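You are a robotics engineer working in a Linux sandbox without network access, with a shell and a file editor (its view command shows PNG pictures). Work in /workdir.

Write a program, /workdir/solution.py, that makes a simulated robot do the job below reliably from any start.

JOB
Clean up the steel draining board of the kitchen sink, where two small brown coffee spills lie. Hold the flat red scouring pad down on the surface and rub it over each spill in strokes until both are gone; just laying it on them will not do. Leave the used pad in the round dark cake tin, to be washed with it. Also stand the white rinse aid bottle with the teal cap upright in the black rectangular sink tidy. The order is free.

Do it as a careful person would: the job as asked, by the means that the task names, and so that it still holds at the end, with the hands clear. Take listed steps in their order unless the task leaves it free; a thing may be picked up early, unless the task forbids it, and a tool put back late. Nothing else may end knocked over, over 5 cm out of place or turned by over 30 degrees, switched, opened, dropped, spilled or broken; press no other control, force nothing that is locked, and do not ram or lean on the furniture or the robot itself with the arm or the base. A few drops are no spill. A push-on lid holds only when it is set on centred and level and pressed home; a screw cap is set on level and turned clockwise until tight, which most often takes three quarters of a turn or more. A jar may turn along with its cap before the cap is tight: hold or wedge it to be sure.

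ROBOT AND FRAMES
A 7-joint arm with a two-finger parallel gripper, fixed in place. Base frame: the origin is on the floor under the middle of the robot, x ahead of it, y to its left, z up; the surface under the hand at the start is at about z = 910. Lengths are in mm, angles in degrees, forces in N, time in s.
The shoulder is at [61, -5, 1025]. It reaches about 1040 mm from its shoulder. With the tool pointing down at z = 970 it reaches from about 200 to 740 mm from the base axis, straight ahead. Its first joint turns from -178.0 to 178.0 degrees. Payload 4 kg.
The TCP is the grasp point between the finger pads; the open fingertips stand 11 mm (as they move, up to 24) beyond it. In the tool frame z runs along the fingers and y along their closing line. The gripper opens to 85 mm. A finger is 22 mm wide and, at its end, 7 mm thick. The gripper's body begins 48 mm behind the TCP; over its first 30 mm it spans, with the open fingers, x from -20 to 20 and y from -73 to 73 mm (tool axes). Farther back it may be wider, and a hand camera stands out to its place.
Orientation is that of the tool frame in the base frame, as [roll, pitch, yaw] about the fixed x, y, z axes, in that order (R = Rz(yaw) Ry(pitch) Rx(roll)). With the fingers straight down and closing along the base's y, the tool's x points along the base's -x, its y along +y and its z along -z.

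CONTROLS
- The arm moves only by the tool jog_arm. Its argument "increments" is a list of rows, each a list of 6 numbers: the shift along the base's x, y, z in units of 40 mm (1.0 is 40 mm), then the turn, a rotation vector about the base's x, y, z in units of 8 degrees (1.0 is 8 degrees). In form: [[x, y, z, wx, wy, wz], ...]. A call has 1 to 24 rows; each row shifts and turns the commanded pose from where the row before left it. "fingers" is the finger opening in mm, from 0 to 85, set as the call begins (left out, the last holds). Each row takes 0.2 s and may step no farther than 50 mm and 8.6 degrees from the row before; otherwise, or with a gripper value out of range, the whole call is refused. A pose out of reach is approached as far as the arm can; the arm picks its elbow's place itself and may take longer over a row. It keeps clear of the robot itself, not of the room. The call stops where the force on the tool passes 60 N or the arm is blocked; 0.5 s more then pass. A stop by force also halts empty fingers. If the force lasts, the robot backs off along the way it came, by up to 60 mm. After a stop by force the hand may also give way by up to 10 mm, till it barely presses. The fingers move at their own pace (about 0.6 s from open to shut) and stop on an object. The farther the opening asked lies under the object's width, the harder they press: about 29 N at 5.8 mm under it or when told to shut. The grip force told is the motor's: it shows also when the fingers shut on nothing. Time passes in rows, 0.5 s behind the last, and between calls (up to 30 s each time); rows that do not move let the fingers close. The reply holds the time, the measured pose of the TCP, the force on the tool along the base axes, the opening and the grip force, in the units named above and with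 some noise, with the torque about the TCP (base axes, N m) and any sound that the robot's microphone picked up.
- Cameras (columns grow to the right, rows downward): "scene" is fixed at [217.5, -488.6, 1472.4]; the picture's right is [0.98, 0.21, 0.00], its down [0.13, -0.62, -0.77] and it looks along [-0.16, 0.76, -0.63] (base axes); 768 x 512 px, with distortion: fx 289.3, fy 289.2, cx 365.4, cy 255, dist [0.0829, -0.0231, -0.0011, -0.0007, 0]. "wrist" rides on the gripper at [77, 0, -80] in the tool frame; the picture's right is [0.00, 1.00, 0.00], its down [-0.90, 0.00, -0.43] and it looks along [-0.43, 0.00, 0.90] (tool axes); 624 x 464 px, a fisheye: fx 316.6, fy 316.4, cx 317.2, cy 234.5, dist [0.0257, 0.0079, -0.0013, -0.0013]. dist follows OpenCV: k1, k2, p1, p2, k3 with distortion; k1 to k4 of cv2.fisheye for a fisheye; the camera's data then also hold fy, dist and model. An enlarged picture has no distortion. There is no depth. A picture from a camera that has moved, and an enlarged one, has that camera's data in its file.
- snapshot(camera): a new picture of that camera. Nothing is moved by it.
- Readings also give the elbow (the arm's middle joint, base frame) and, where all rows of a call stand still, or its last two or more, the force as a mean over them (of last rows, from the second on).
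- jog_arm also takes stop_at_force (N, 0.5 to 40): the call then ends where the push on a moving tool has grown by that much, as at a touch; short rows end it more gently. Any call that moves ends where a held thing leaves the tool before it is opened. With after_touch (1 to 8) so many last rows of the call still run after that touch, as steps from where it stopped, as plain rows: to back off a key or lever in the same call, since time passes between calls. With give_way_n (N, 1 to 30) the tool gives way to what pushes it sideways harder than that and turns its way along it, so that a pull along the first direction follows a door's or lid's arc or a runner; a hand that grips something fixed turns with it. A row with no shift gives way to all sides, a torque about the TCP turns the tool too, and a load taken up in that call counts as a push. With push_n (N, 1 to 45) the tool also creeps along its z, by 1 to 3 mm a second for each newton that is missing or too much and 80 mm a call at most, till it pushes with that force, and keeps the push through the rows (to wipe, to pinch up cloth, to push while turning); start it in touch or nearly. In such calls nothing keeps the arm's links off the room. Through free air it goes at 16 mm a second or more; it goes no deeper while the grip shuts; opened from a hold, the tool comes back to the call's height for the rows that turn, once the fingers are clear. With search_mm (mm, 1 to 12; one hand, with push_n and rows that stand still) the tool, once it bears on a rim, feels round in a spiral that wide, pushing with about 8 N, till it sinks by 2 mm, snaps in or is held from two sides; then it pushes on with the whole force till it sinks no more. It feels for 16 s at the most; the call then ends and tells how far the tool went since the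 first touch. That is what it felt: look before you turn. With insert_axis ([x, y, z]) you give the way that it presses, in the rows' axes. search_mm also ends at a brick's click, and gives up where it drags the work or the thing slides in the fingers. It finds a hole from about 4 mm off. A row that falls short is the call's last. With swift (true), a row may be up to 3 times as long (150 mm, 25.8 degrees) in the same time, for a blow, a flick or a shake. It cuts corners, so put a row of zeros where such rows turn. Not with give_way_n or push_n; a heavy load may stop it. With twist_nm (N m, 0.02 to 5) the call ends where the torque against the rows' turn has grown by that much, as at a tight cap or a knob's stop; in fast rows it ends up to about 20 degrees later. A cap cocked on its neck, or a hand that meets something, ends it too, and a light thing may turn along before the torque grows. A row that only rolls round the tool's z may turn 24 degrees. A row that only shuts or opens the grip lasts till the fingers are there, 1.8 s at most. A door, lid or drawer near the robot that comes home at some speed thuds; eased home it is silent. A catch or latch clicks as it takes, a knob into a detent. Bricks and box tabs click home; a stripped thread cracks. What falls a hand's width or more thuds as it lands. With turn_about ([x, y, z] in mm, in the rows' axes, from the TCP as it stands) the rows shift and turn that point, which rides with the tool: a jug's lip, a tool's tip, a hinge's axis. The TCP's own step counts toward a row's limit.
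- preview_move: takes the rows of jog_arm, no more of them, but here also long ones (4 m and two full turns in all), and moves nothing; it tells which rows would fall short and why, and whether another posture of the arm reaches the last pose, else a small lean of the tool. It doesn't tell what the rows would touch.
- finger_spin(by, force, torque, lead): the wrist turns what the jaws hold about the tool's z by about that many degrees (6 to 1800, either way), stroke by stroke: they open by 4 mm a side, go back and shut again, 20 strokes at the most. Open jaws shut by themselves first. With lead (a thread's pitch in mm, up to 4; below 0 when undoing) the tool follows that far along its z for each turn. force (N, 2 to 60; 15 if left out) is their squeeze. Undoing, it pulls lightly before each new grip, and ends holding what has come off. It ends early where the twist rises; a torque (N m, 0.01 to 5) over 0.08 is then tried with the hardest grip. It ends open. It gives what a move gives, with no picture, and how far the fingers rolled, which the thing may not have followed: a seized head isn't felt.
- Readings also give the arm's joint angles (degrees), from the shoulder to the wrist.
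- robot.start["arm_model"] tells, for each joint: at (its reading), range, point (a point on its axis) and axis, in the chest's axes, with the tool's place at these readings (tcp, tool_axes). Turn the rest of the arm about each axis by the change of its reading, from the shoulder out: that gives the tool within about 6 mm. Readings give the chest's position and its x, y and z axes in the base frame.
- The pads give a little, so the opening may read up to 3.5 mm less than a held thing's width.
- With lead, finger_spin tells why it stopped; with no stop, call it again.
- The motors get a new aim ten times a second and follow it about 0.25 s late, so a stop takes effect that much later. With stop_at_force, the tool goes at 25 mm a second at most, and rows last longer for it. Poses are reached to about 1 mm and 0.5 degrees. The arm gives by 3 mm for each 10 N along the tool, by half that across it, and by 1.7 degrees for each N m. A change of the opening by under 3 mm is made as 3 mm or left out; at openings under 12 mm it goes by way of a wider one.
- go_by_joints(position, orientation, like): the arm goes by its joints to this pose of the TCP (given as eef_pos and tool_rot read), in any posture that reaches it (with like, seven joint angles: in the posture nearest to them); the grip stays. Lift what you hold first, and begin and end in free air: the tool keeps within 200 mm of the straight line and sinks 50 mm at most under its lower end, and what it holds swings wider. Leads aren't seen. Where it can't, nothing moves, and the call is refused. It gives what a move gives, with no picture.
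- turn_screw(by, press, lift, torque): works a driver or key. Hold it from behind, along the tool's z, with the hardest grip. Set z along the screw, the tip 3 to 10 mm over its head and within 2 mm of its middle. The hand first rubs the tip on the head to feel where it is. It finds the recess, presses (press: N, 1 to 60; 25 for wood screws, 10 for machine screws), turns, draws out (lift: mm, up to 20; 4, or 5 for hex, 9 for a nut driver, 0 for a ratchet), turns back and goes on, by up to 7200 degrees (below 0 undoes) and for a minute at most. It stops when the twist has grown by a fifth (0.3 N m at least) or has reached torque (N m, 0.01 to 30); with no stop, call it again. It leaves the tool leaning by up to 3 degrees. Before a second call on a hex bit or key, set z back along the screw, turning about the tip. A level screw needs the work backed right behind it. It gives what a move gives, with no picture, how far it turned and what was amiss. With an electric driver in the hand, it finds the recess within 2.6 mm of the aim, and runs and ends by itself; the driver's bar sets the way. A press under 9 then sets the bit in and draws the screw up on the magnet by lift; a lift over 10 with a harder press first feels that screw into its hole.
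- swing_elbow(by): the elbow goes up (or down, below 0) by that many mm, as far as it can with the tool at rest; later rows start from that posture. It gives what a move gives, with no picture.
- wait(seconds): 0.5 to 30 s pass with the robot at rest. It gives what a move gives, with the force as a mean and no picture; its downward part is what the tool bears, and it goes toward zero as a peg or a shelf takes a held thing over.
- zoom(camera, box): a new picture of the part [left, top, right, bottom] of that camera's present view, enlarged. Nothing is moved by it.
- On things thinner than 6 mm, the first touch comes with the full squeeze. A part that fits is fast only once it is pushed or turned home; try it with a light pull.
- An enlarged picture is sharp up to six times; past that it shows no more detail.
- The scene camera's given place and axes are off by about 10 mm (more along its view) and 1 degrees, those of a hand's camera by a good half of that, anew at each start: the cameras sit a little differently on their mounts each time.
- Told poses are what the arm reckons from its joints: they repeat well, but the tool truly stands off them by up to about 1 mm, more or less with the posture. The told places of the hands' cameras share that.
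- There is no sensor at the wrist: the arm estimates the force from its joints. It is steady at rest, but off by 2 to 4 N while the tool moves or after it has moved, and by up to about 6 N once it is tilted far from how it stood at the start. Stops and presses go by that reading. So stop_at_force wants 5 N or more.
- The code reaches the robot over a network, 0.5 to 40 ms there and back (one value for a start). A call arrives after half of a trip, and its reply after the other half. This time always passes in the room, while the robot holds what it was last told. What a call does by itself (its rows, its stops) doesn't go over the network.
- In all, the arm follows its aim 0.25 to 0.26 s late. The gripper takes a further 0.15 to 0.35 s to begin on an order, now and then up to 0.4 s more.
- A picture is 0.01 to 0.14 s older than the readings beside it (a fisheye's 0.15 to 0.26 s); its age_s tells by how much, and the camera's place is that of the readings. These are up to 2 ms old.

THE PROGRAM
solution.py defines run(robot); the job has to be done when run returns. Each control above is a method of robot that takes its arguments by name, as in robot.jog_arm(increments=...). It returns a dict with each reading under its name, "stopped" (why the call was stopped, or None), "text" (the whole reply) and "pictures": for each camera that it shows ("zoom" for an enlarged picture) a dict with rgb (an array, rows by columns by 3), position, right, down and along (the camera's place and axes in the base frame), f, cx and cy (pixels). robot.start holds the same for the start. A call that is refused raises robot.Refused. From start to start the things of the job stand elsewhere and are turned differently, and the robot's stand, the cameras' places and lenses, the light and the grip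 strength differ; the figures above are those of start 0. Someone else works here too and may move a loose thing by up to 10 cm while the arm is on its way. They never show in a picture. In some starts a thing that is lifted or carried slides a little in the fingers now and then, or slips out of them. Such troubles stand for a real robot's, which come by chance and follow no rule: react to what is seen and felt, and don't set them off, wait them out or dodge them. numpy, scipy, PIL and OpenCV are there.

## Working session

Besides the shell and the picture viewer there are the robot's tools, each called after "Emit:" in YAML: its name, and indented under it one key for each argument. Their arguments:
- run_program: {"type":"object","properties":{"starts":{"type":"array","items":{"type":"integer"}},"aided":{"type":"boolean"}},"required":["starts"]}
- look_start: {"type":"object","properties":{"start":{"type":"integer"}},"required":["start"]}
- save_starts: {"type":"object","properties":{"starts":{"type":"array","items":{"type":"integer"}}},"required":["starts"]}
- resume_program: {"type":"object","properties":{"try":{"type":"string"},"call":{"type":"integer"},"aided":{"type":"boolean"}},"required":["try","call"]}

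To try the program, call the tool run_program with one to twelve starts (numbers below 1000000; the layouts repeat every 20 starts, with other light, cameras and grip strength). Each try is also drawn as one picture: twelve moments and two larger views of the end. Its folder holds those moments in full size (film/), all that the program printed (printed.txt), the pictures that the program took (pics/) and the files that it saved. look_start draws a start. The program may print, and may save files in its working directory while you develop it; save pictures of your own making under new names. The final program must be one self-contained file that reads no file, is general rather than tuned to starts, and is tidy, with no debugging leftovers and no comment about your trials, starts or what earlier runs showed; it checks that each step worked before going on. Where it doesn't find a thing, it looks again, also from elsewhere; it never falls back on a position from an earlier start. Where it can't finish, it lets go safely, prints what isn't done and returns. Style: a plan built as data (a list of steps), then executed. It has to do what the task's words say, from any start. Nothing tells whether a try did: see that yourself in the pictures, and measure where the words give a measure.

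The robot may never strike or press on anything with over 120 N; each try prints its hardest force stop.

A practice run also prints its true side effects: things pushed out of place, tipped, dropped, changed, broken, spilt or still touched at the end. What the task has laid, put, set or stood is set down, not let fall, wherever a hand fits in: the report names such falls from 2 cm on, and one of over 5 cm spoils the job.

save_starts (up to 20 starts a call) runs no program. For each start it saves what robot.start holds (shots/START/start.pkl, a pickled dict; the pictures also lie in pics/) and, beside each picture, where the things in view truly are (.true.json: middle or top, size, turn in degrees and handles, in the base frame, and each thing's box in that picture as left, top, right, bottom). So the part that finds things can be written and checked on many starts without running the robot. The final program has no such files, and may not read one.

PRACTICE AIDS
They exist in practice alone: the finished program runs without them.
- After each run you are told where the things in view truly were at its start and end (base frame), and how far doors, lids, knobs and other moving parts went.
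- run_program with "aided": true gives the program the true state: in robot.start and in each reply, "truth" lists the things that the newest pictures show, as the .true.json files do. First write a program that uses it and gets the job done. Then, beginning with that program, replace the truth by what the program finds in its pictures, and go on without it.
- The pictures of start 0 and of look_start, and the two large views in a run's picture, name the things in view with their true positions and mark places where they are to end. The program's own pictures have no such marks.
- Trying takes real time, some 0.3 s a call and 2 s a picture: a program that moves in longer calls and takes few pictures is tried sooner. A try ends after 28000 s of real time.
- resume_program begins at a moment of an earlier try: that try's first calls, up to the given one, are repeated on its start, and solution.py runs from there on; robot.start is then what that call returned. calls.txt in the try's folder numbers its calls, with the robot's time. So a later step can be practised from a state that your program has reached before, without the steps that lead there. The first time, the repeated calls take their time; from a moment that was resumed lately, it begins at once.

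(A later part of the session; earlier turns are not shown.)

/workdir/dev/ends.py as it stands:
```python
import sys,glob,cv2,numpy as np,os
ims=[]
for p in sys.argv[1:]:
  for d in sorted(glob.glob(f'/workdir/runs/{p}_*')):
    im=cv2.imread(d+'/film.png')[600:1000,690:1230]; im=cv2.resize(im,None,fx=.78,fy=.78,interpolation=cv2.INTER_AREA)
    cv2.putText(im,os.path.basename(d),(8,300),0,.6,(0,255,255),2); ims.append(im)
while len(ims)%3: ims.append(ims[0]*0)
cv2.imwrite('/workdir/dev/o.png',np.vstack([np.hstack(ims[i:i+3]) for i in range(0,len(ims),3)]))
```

View /workdir/dev/board.png

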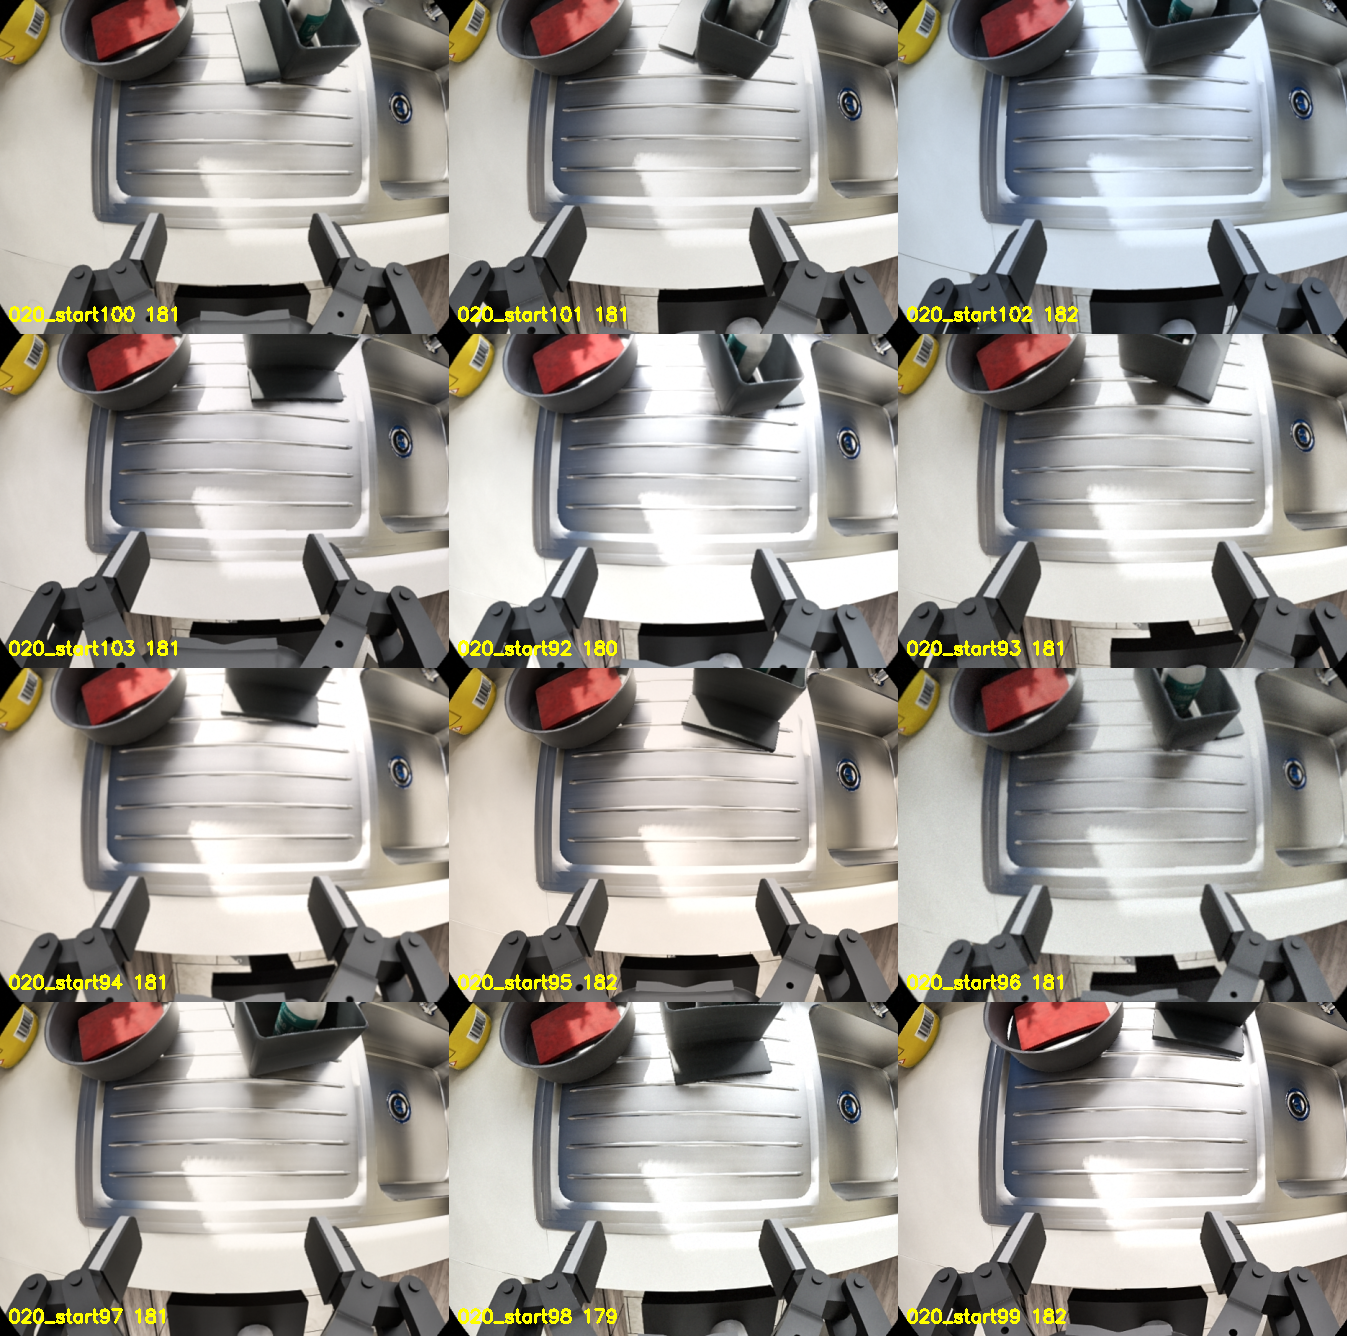

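Emit:
run_program:
  starts: [104,105,106,107,108,109,110,111,731459,250813,918270,466005]

```text
start 104: the program ran to its end; ended at 223 s after 162 calls; force stops 0; side effects: none; picture: runs/021_start104/film.png
truly, at the start (base frame, mm): rinse aid bottle middle [347.0, 464.0, 994.0], turned -97.0 degrees; sink tidy top [744.0, 21.0, 912.0], turned 3.0 degrees; scouring pad middle [558.0, 80.0, 913.0], turned 180.0 degrees; cake tin top [772.0, 289.0, 915.0], turned 180.0 degrees; lid middle [347.0, 464.0, 1073.0], turned -97.0 degrees
truly, at the end (base frame, mm): rinse aid bottle middle [744.0, 21.0, 996.0], turned -154.0 degrees; scouring pad middle [778.0, 288.0, 920.0]; cake tin top [772.0, 289.0, 915.0], turned 180.0 degrees; lid middle [744.0, 21.0, 1075.0], turned -154.0 degrees; sink tidy middle [771.0, 22.0, 958.0], turned 3.0 degrees; cake tin middle [772.0, 288.0, 949.0], turned 180.0 degrees; soap dispenser pump middle [912.0, -31.0, 1071.0], slid to -0.0 (shut 0.0, open 13.0)
truly, parts that move: soap dispenser pump slides from 0 (shut) to 13 (open) mm: -0 at the start, -0 to -0 on the way, -0 at the end; kitchen sink tap spout turns from 0 (shut) to 60 (open) degrees: 0 at the start, 0 to 0 on the way, 0 at the end
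The job is done.

start 105: the program ran to its end; ended at 223 s after 163 calls; force stops 0; side effects: none; picture: runs/021_start105/film.png
truly, at the start (base frame, mm): rinse aid bottle middle [551.0, 692.0, 994.0], turned 69.0 degrees; scouring pad middle [564.0, 92.0, 913.0], turned 161.0 degrees; cake tin top [772.0, 290.0, 915.0], turned 180.0 degrees
truly, at the end (base frame, mm): rinse aid bottle middle [773.0, 19.0, 996.0], turned 16.0 degrees; scouring pad middle [778.0, 290.0, 920.0]; cake tin top [772.0, 290.0, 915.0], turned 180.0 degrees; lid middle [773.0, 19.0, 1075.0], turned 16.0 degrees; sink tidy middle [748.0, 19.0, 958.0], turned -179.0 degrees; cake tin middle [772.0, 288.0, 949.0], turned 180.0 degrees; soap dispenser pump middle [912.0, -30.0, 1071.0], slid to -0.0 (shut 0.0, open 13.0)
truly, parts that move: soap dispenser pump slides from 0 (shut) to 13 (open) mm: -0 at the start, -0 to -0 on the way, -0 at the end; kitchen sink tap spout turns from 0 (shut) to 60 (open) degrees: 0 at the start, 0 to 0 on the way, 0 at the end; kitchen window catch turns from 0 (shut) to 90 (open) degrees: 0 at the start, 0 to 0 on the way, 0 at the end; kitchen sink tap lever turns from 0 (shut) to 40 (open) degrees: -0 at the start, -0 to -0 on the way, -0 at the end
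The job is done.

start 106: the program ran to its end; ended at 220 s after 162 calls; force stops 0; side effects: none; picture: runs/021_start106/film.png
truly, at the start (base frame, mm): rinse aid bottle middle [401.0, 522.0, 994.0], turned 118.0 degrees; scouring pad middle [558.0, 130.0, 913.0], turned 180.0 degrees; cake tin top [772.0, 340.0, 915.0], turned 180.0 degrees
truly, at the end (base frame, mm): rinse aid bottle middle [752.0, 83.0, 996.0], turned 68.0 degrees; scouring pad middle [778.0, 343.0, 920.0]; cake tin top [768.0, 337.0, 915.0], turned 180.0 degrees; lid middle [752.0, 83.0, 1075.0], turned 68.0 degrees; sink tidy middle [761.0, 108.0, 958.0], turned 70.0 degrees; soap dispenser pump middle [912.0, 20.0, 1071.0], slid to -0.0 (shut 0.0, open 13.0); cake tin middle [768.0, 336.0, 949.0], turned 180.0 degrees
truly, parts that move: soap dispenser pump slides from 0 (shut) to 13 (open) mm: -0 at the start, -0 to -0 on the way, -0 at the end; kitchen sink tap spout turns from 0 (shut) to 60 (open) degrees: 0 at the start, 0 to 0 on the way, 0 at the end; kitchen window catch turns from 0 (shut) to 90 (open) degrees: 0 at the start, 0 to 0 on the way, 0 at the end
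The job is done.

start 107: the program ran to its end; ended at 214 s after 161 calls; force stops 0; side effects: none; picture: runs/021_start107/film.png
truly, at the start (base frame, mm): rinse aid bottle middle [434.0, 473.0, 994.0], turned -11.0 degrees; scouring pad middle [506.0, 48.0, 913.0], turned 95.0 degrees; cake tin top [722.0, 240.0, 915.0], turned 180.0 degrees; lid middle [434.0, 473.0, 1073.0], turned -11.0 degrees
truly, at the end (base frame, mm): rinse aid bottle middle [729.0, -48.0, 996.0], turned -66.0 degrees; scouring pad middle [729.0, 239.0, 920.0]; cake tin top [722.0, 240.0, 915.0], turned 180.0 degrees; lid middle [729.0, -48.0, 1075.0], turned -66.0 degrees; cake tin middle [722.0, 238.0, 949.0], turned 180.0 degrees; sink tidy middle [704.0, -39.0, 958.0], turned 158.0 degrees; soap dispenser pump middle [862.0, -80.0, 1071.0], slid to -0.0 (shut 0.0, open 13.0)
truly, parts that move: soap dispenser pump slides from 0 (shut) to 13 (open) mm: -0 at the start, -0 to -0 on the way, -0 at the end; kitchen sink tap spout turns from 0 (shut) to 60 (open) degrees: 0 at the start, 0 to 0 on the way, 0 at the end; kitchen window catch turns from 0 (shut) to 90 (open) degrees: 0 at the start, 0 to 0 on the way, 0 at the end; kitchen sink tap lever turns from 0 (shut) to 40 (open) degrees: -0 at the start, -0 to -0 on the way, -0 at the end
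The job is done.

start 108: the program ran to its end; ended at 228 s after 162 calls; force stops 0; side effects: none; picture: runs/021_start108/film.png
truly, at the start (base frame, mm): rinse aid bottle middle [284.0, 583.0, 994.0], turned 119.0 degrees; sink tidy top [727.0, 85.0, 912.0], turned 130.0 degrees; scouring pad middle [508.0, 130.0, 913.0], turned 180.0 degrees; lid middle [284.0, 583.0, 1073.0], turned 119.0 degrees
truly, at the end (base frame, mm): rinse aid bottle middle [725.0, 86.0, 996.0], turned 57.0 degrees; scouring pad middle [730.0, 342.0, 920.0]; cake tin top [722.0, 339.0, 915.0], turned 180.0 degrees; lid middle [725.0, 86.0, 1075.0], turned 57.0 degrees; sink tidy middle [709.0, 106.0, 958.0], turned 130.0 degrees; soap dispenser pump middle [862.0, 20.0, 1071.0], slid to -0.0 (shut 0.0, open 13.0); cake tin middle [722.0, 338.0, 949.0], turned 180.0 degrees; soap dispenser middle [862.0, 10.0, 981.0], turned -90.0 degrees; lid middle [975.0, 0.0, 1215.0], turned -90.0 degrees; hand gel bottle middle [975.0, 0.0, 1166.0], turned -90.0 degrees
truly, parts that move: soap dispenser pump slides from 0 (shut) to 13 (open) mm: -0 at the start, -0 to -0 on the way, -0 at the end; kitchen sink tap spout turns from 0 (shut) to 60 (open) degrees: 0 at the start, 0 to 0 on the way, 0 at the end; kitchen window catch turns from 0 (shut) to 90 (open) degrees: 0 at the start, 0 to 0 on the way, 0 at the end; cutlery top drawer slides from 0 (shut) to 390 (open) mm: 0 at the start, 0 to 0 on the way, 0 at the end
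The job is done.

start 109: the program ran to its end; ended at 221 s after 162 calls; force stops 0; side effects: none; picture: runs/021_start109/film.png
truly, at the start (base frame, mm): rinse aid bottle middle [397.0, 624.0, 994.0], turned -68.0 degrees; scouring pad middle [508.0, 30.0, 913.0], turned 180.0 degrees; cake tin top [722.0, 239.0, 915.0], turned 180.0 degrees; lid middle [397.0, 624.0, 1073.0], turned -68.0 degrees
truly, at the end (base frame, mm): rinse aid bottle middle [726.0, -8.0, 996.0], turned -130.0 degrees; scouring pad middle [732.0, 242.0, 920.0]; cake tin top [722.0, 239.0, 915.0], turned 180.0 degrees; lid middle [726.0, -8.0, 1075.0], turned -130.0 degrees; cake tin middle [722.0, 238.0, 949.0], turned 180.0 degrees; sink tidy middle [729.0, -36.0, 958.0], turned -87.0 degrees; soap dispenser pump middle [862.0, -80.0, 1071.0], slid to -0.0 (shut 0.0, open 13.0)
truly, parts that move: soap dispenser pump slides from 0 (shut) to 13 (open) mm: -0 at the start, -0 to -0 on the way, -0 at the end; kitchen sink tap spout turns from 0 (shut) to 60 (open) degrees: 0 at the start, 0 to 0 on the way, 0 at the end; kitchen window catch turns from 0 (shut) to 90 (open) degrees: 0 at the start, 0 to 0 on the way, 0 at the end
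The job is done.

start 110: the program ran to its end; ended at 220 s after 162 calls; force stops 0; side effects: none; picture: runs/021_start110/film.png
truly, at the start (base frame, mm): rinse aid bottle middle [669.0, 590.0, 994.0], turned -65.0 degrees; sink tidy top [820.0, 120.0, 912.0], turned 180.0 degrees; scouring pad middle [575.0, 129.0, 913.0], turned -116.0 degrees; cake tin top [772.0, 339.0, 915.0], turned 180.0 degrees
truly, at the end (base frame, mm): rinse aid bottle middle [818.0, 122.0, 996.0], turned -100.0 degrees; scouring pad middle [780.0, 341.0, 920.0]; cake tin top [771.0, 339.0, 915.0], turned 180.0 degrees; lid middle [818.0, 122.0, 1075.0], turned -100.0 degrees; sink tidy middle [793.0, 120.0, 958.0], turned 180.0 degrees; soap dispenser pump middle [912.0, 19.0, 1071.0], slid to -0.0 (shut 0.0, open 13.0); cake tin middle [771.0, 337.0, 949.0], turned 180.0 degrees
truly, parts that move: soap dispenser pump slides from 0 (shut) to 13 (open) mm: -0 at the start, -0 to -0 on the way, -0 at the end; kitchen sink tap spout turns from 0 (shut) to 60 (open) degrees: 0 at the start, 0 to 0 on the way, 0 at the end; kitchen window catch turns from 0 (shut) to 90 (open) degrees: 0 at the start, 0 to 0 on the way, 0 at the end
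The job is done.

start 111: the program ran to its end; ended at 218 s after 162 calls; force stops 0; side effects: none; picture: runs/021_start111/film.png
truly, at the start (base frame, mm): rinse aid bottle middle [429.0, 593.0, 994.0], turned 170.0 degrees; scouring pad middle [525.0, 87.0, 913.0], turned -65.0 degrees; cake tin top [722.0, 289.0, 915.0], turned 180.0 degrees; sink tidy middle [706.0, 60.0, 958.0], turned -162.0 degrees
truly, at the end (base frame, mm): rinse aid bottle middle [731.0, 70.0, 996.0], turned 118.0 degrees; scouring pad middle [731.0, 293.0, 920.0]; cake tin top [721.0, 289.0, 915.0], turned 180.0 degrees; lid middle [731.0, 70.0, 1075.0], turned 118.0 degrees; sink tidy middle [706.0, 60.0, 958.0], turned -162.0 degrees; cake tin middle [721.0, 288.0, 949.0], turned 180.0 degrees; soap dispenser pump middle [862.0, -30.0, 1071.0], slid to -0.0 (shut 0.0, open 13.0); soap dispenser middle [862.0, -40.0, 981.0], turned -90.0 degrees
truly, parts that move: soap dispenser pump slides from 0 (shut) to 13 (open) mm: -0 at the start, -0 to -0 on the way, -0 at the end; kitchen sink tap spout turns from 0 (shut) to 60 (open) degrees: 0 at the start, 0 to 0 on the way, 0 at the end; kitchen window catch turns from 0 (shut) to 90 (open) degrees: 0 at the start, 0 to 0 on the way, 0 at the end
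The job is done.

start 731459: the program ran to its end; ended at 224 s after 162 calls; force stops 0; side effects: none; picture: runs/021_start731459/film.png
truly, at the start (base frame, mm): rinse aid bottle middle [455.0, 624.0, 994.0], turned 157.0 degrees; sink tidy top [769.0, -58.0, 913.0], turned 173.0 degrees; scouring pad middle [490.0, 26.0, 913.0], turned -82.0 degrees; cake tin top [729.0, 170.0, 913.0], turned 90.0 degrees; cake tin middle [729.0, 170.0, 947.0], turned 90.0 degrees
truly, at the end (base frame, mm): rinse aid bottle middle [772.0, -58.0, 997.0], turned 96.0 degrees; scouring pad middle [739.0, 174.0, 918.0]; cake tin top [729.0, 170.0, 913.0], turned 90.0 degrees; lid middle [771.0, -60.0, 1077.0], turned 96.0 degrees; cake tin middle [729.0, 170.0, 947.0], turned 90.0 degrees; sink tidy middle [742.0, -56.0, 959.0], turned 173.0 degrees; soap dispenser pump middle [862.0, -80.0, 1071.0], slid to -0.0 (shut 0.0, open 13.0)
truly, parts that move: soap dispenser pump slides from 0 (shut) to 13 (open) mm: -0 at the start, -0 to -0 on the way, -0 at the end; kitchen sink tap spout turns from 0 (shut) to 60 (open) degrees: 0 at the start, 0 to 0 on the way, 0 at the end; kitchen sink tap lever turns from 0 (shut) to 40 (open) degrees: -0 at the start, -0 to -0 on the way, -0 at the end
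The job is done.

start 250813: the program ran to its end; ended at 221 s after 162 calls; force stops 0; side effects: none; picture: runs/021_start250813/film.png
truly, at the start (base frame, mm): rinse aid bottle middle [427.0, 529.0, 994.0], turned -57.0 degrees; scouring pad middle [560.0, 120.0, 913.0], turned -105.0 degrees; cake tin top [772.0, 339.0, 915.0], turned 180.0 degrees
truly, at the end (base frame, mm): rinse aid bottle middle [774.0, 118.0, 996.0], turned -103.0 degrees; scouring pad middle [778.0, 342.0, 920.0]; cake tin top [767.0, 336.0, 915.0], turned 180.0 degrees; lid middle [774.0, 118.0, 1075.0], turned -103.0 degrees; sink tidy middle [767.0, 92.0, 958.0], turned -113.0 degrees; soap dispenser pump middle [912.0, 19.0, 1071.0], slid to -0.0 (shut 0.0, open 13.0); cake tin middle [767.0, 335.0, 949.0], turned 180.0 degrees
truly, parts that move: soap dispenser pump slides from 0 (shut) to 13 (open) mm: -0 at the start, -0 to -0 on the way, -0 at the end; kitchen sink tap spout turns from 0 (shut) to 60 (open) degrees: 0 at the start, 0 to 0 on the way, 0 at the end
The job is done.

start 918270: the program ran to its end; ended at 218 s after 162 calls; force stops 0; side effects: none; picture: runs/021_start918270/film.png
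truly, at the start (base frame, mm): rinse aid bottle middle [669.0, 590.0, 994.0], turned -65.0 degrees; sink tidy top [820.0, 120.0, 912.0], turned 180.0 degrees; scouring pad middle [575.0, 129.0, 913.0], turned -116.0 degrees; cake tin top [772.0, 340.0, 915.0], turned 180.0 degrees
truly, at the end (base frame, mm): rinse aid bottle middle [820.0, 121.0, 996.0], turned -100.0 degrees; scouring pad middle [780.0, 343.0, 920.0]; cake tin top [771.0, 339.0, 915.0], turned 180.0 degrees; lid middle [820.0, 121.0, 1075.0], turned -100.0 degrees; sink tidy middle [793.0, 120.0, 958.0], turned -180.0 degrees; soap dispenser pump middle [912.0, 20.0, 1071.0], slid to -0.0 (shut 0.0, open 13.0); cake tin middle [771.0, 337.0, 949.0], turned 180.0 degrees
truly, parts that move: soap dispenser pump slides from 0 (shut) to 13 (open) mm: -0 at the start, -0 to -0 on the way, -0 at the end; kitchen sink tap spout turns from 0 (shut) to 60 (open) degrees: 0 at the start, 0 to 0 on the way, 0 at the end; kitchen window catch turns from 0 (shut) to 90 (open) degrees: 0 at the start, 0 to 0 on the way, 0 at the end
The job is done.

start 466005: the program ran to its end; ended at 227 s after 163 calls; force stops 0; side effects: none; picture: runs/021_start466005/film.png
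truly, at the start (base frame, mm): rinse aid bottle middle [551.0, 692.0, 994.0], turned 69.0 degrees; scouring pad middle [564.0, 92.0, 913.0], turned 161.0 degrees; cake tin top [772.0, 290.0, 915.0], turned 180.0 degrees
truly, at the end (base frame, mm): rinse aid bottle middle [775.0, 20.0, 996.0], turned 16.0 degrees; scouring pad middle [778.0, 293.0, 920.0]; cake tin top [769.0, 289.0, 915.0], turned 180.0 degrees; lid middle [775.0, 20.0, 1075.0], turned 16.0 degrees; sink tidy middle [748.0, 19.0, 958.0], turned -179.0 degrees; cake tin middle [769.0, 288.0, 949.0], turned 180.0 degrees; soap dispenser pump middle [912.0, -30.0, 1071.0], slid to -0.0 (shut 0.0, open 13.0)
truly, parts that move: soap dispenser pump slides from 0 (shut) to 13 (open) mm: -0 at the start, -0 to -0 on the way, -0 at the end; kitchen sink tap spout turns from 0 (shut) to 60 (open) degrees: 0 at the start, 0 to 0 on the way, 0 at the end; kitchen window catch turns from 0 (shut) to 90 (open) degrees: 0 at the start, 0 to 0 on the way, 0 at the end; kitchen sink tap lever turns from 0 (shut) to 40 (open) degrees: -0 at the start, -0 to -0 on the way, -0 at the end
The job is done.
```

```bash
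cd /workdir && python3 dev/ends.py 021; python3 - <<'EOF'
import glob,cv2,numpy as np,os
ims=[]
for d in sorted(glob.glob('/workdir/runs/021_*')):
    fs=sorted(glob.glob(d+'/pics/*wrist.png'))
    im=cv2.imread(fs[-3]); im=cv2.resize(im,None,fx=.72,fy=.72,interpolation=cv2.INTER_AREA)
    cv2.putText(im,os.path.basename(d),(8,320),0,.6,(0,255,255),2); ims.append(im)
cv2.imwrite('/workdir/dev/board.png',np.vstack([np.hstack(ims[i:i+3]) for i in range(0,12,3)]))
EOF
cat src/*.py | cmp - solution.py && echo "solution is the clean build"; grep -nE "open\(|pickle|truth|Spy|print\(|import " solution.py; grep -n "#" solution.py | cut -c1-140
```

```text
solution is the clean build
5:import functools
6:import itertools
7:from dataclasses import dataclass
9:import cv2
10:import numpy as np
11:from scipy import ndimage, optimize
12:from scipy.spatial.transform import Rotation
1063:            print(f"Trying to {step.goal}: {error}")
1078:    print("\n".join(f"Not done: {step.goal}" for step in undone) or "The job is done.")
14:# Heights of the work surfaces and sizes of the things.
21:# The arm: its shoulder, the length from wrist to TCP, and how far the wrist reaches with the elbow still bent.
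27:# ---------------------------------------------------------------- the hand camera
147:    lines = [((11, 1.7, -25), (11, 1.7, 5), (0, 1, 0), 14),       # rubber pad against its light carrier
148:             ((11, 7.1, -25), (11, 7.1, -5), (0, -1, 0), 8),      # carrier against the dark finger
149:             ((11, 2.2, -26.4), (11, 6.5, -26.4), (0, 0, 1), 8),  # carrier's back end
150:             ((11, -0.5, 8.4), (11, 1, 8.4), (0, 0, 1), 3),       # tip
151:             ((6, 0, 10.6), (-6, 0, 10.6), (0, 0, 1), 8),         # tip of the pad's face
152:             ((-10.4, 0, 4), (-10.4, 0, -24), (-1, 0, 0), 10)]    # far side of the pad's face
194:# ---------------------------------------------------------------- finding things
251:    yaws: tuple   # the turns to try
252:    least: float  # the match that counts as seeing it
363:    if max(scores) < 0.15:  # out of sight, so it lies behind the box
495:# ---------------------------------------------------------------- moving the arm
603:# ---------------------------------------------------------------- the job
605:TRAVEL_Z = 1135.0                  # the TCP clears everything on the counter at this height
606:GRIP_HEIGHT = 152.0                # of the TCP over the bottle's foot: the fingers take the cap and neck
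607:LOW_FOOT_Z = COUNTER_Z + 32        # the bottle's foot on its way over the counter
608:HIGH_FOOT_Z = TIDY_RIM_Z + 30      # and over the rims
609:RUB_YAW = -90.0                    # the hand over the pad: fingers one behind the other, camera to the right
612:TIN_BACK = 8.0                     # the pinched pad springs open away from the robot
629:        self.slid = np.zeros(3)  # how far the bottle has moved in the fingers
630:        self.trail = []  # the poses passed with a thing in the fingers, from where it was taken
632:    # ---- looking round
687:    # ---- carrying
722:    # ---- the bottle
821:    # ---- the pad
1027:# ---------------------------------------------------------------- the plan
1032:    actions: list           # run in order
1033:    reached: callable       # tells whether the goal holds
1035:    vital: bool = False     # nothing can follow without it
```

View /workdir/dev/board.png

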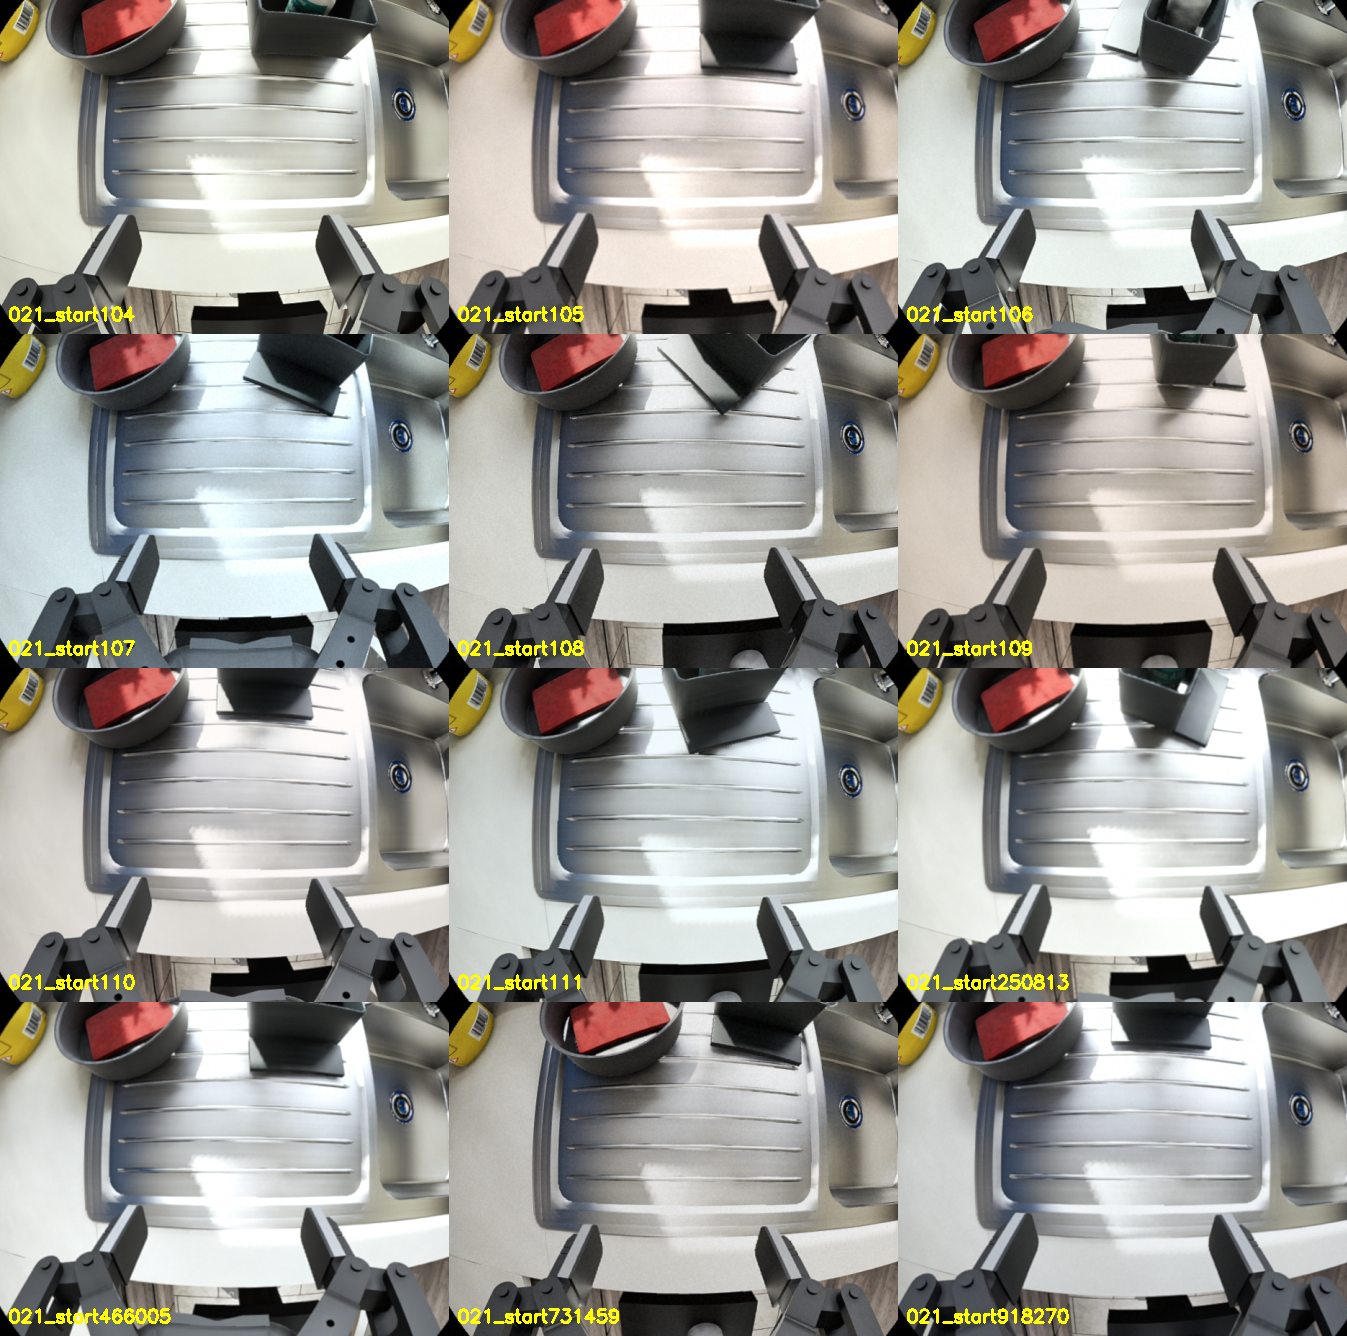

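View /workdir/dev/o.png

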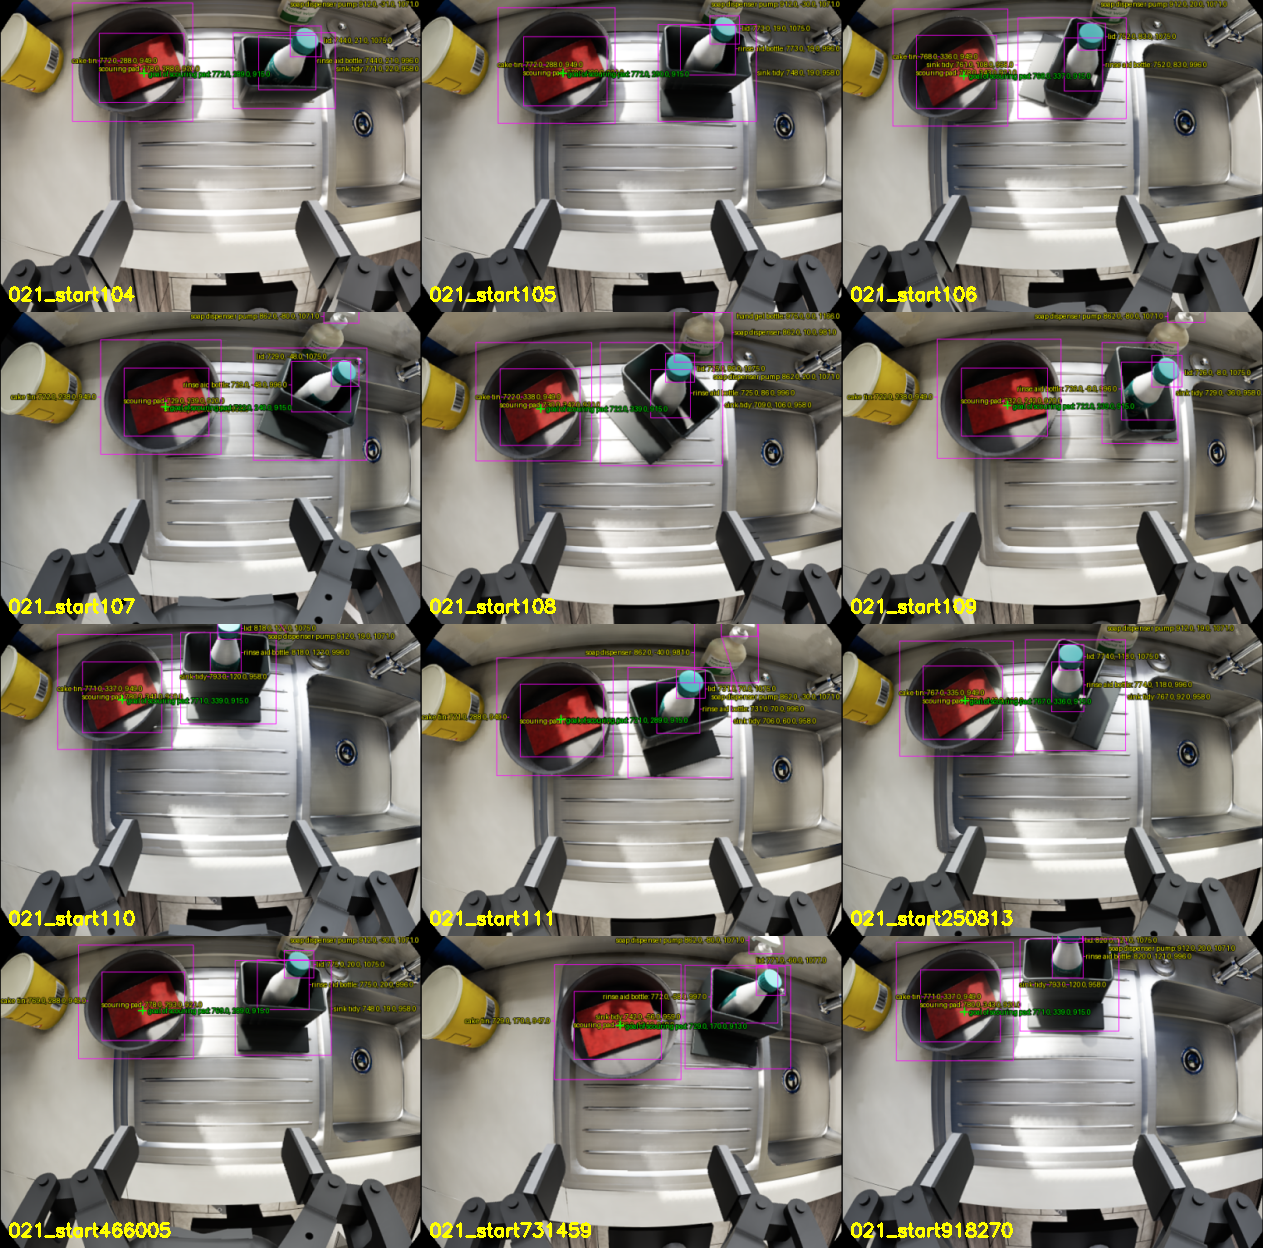

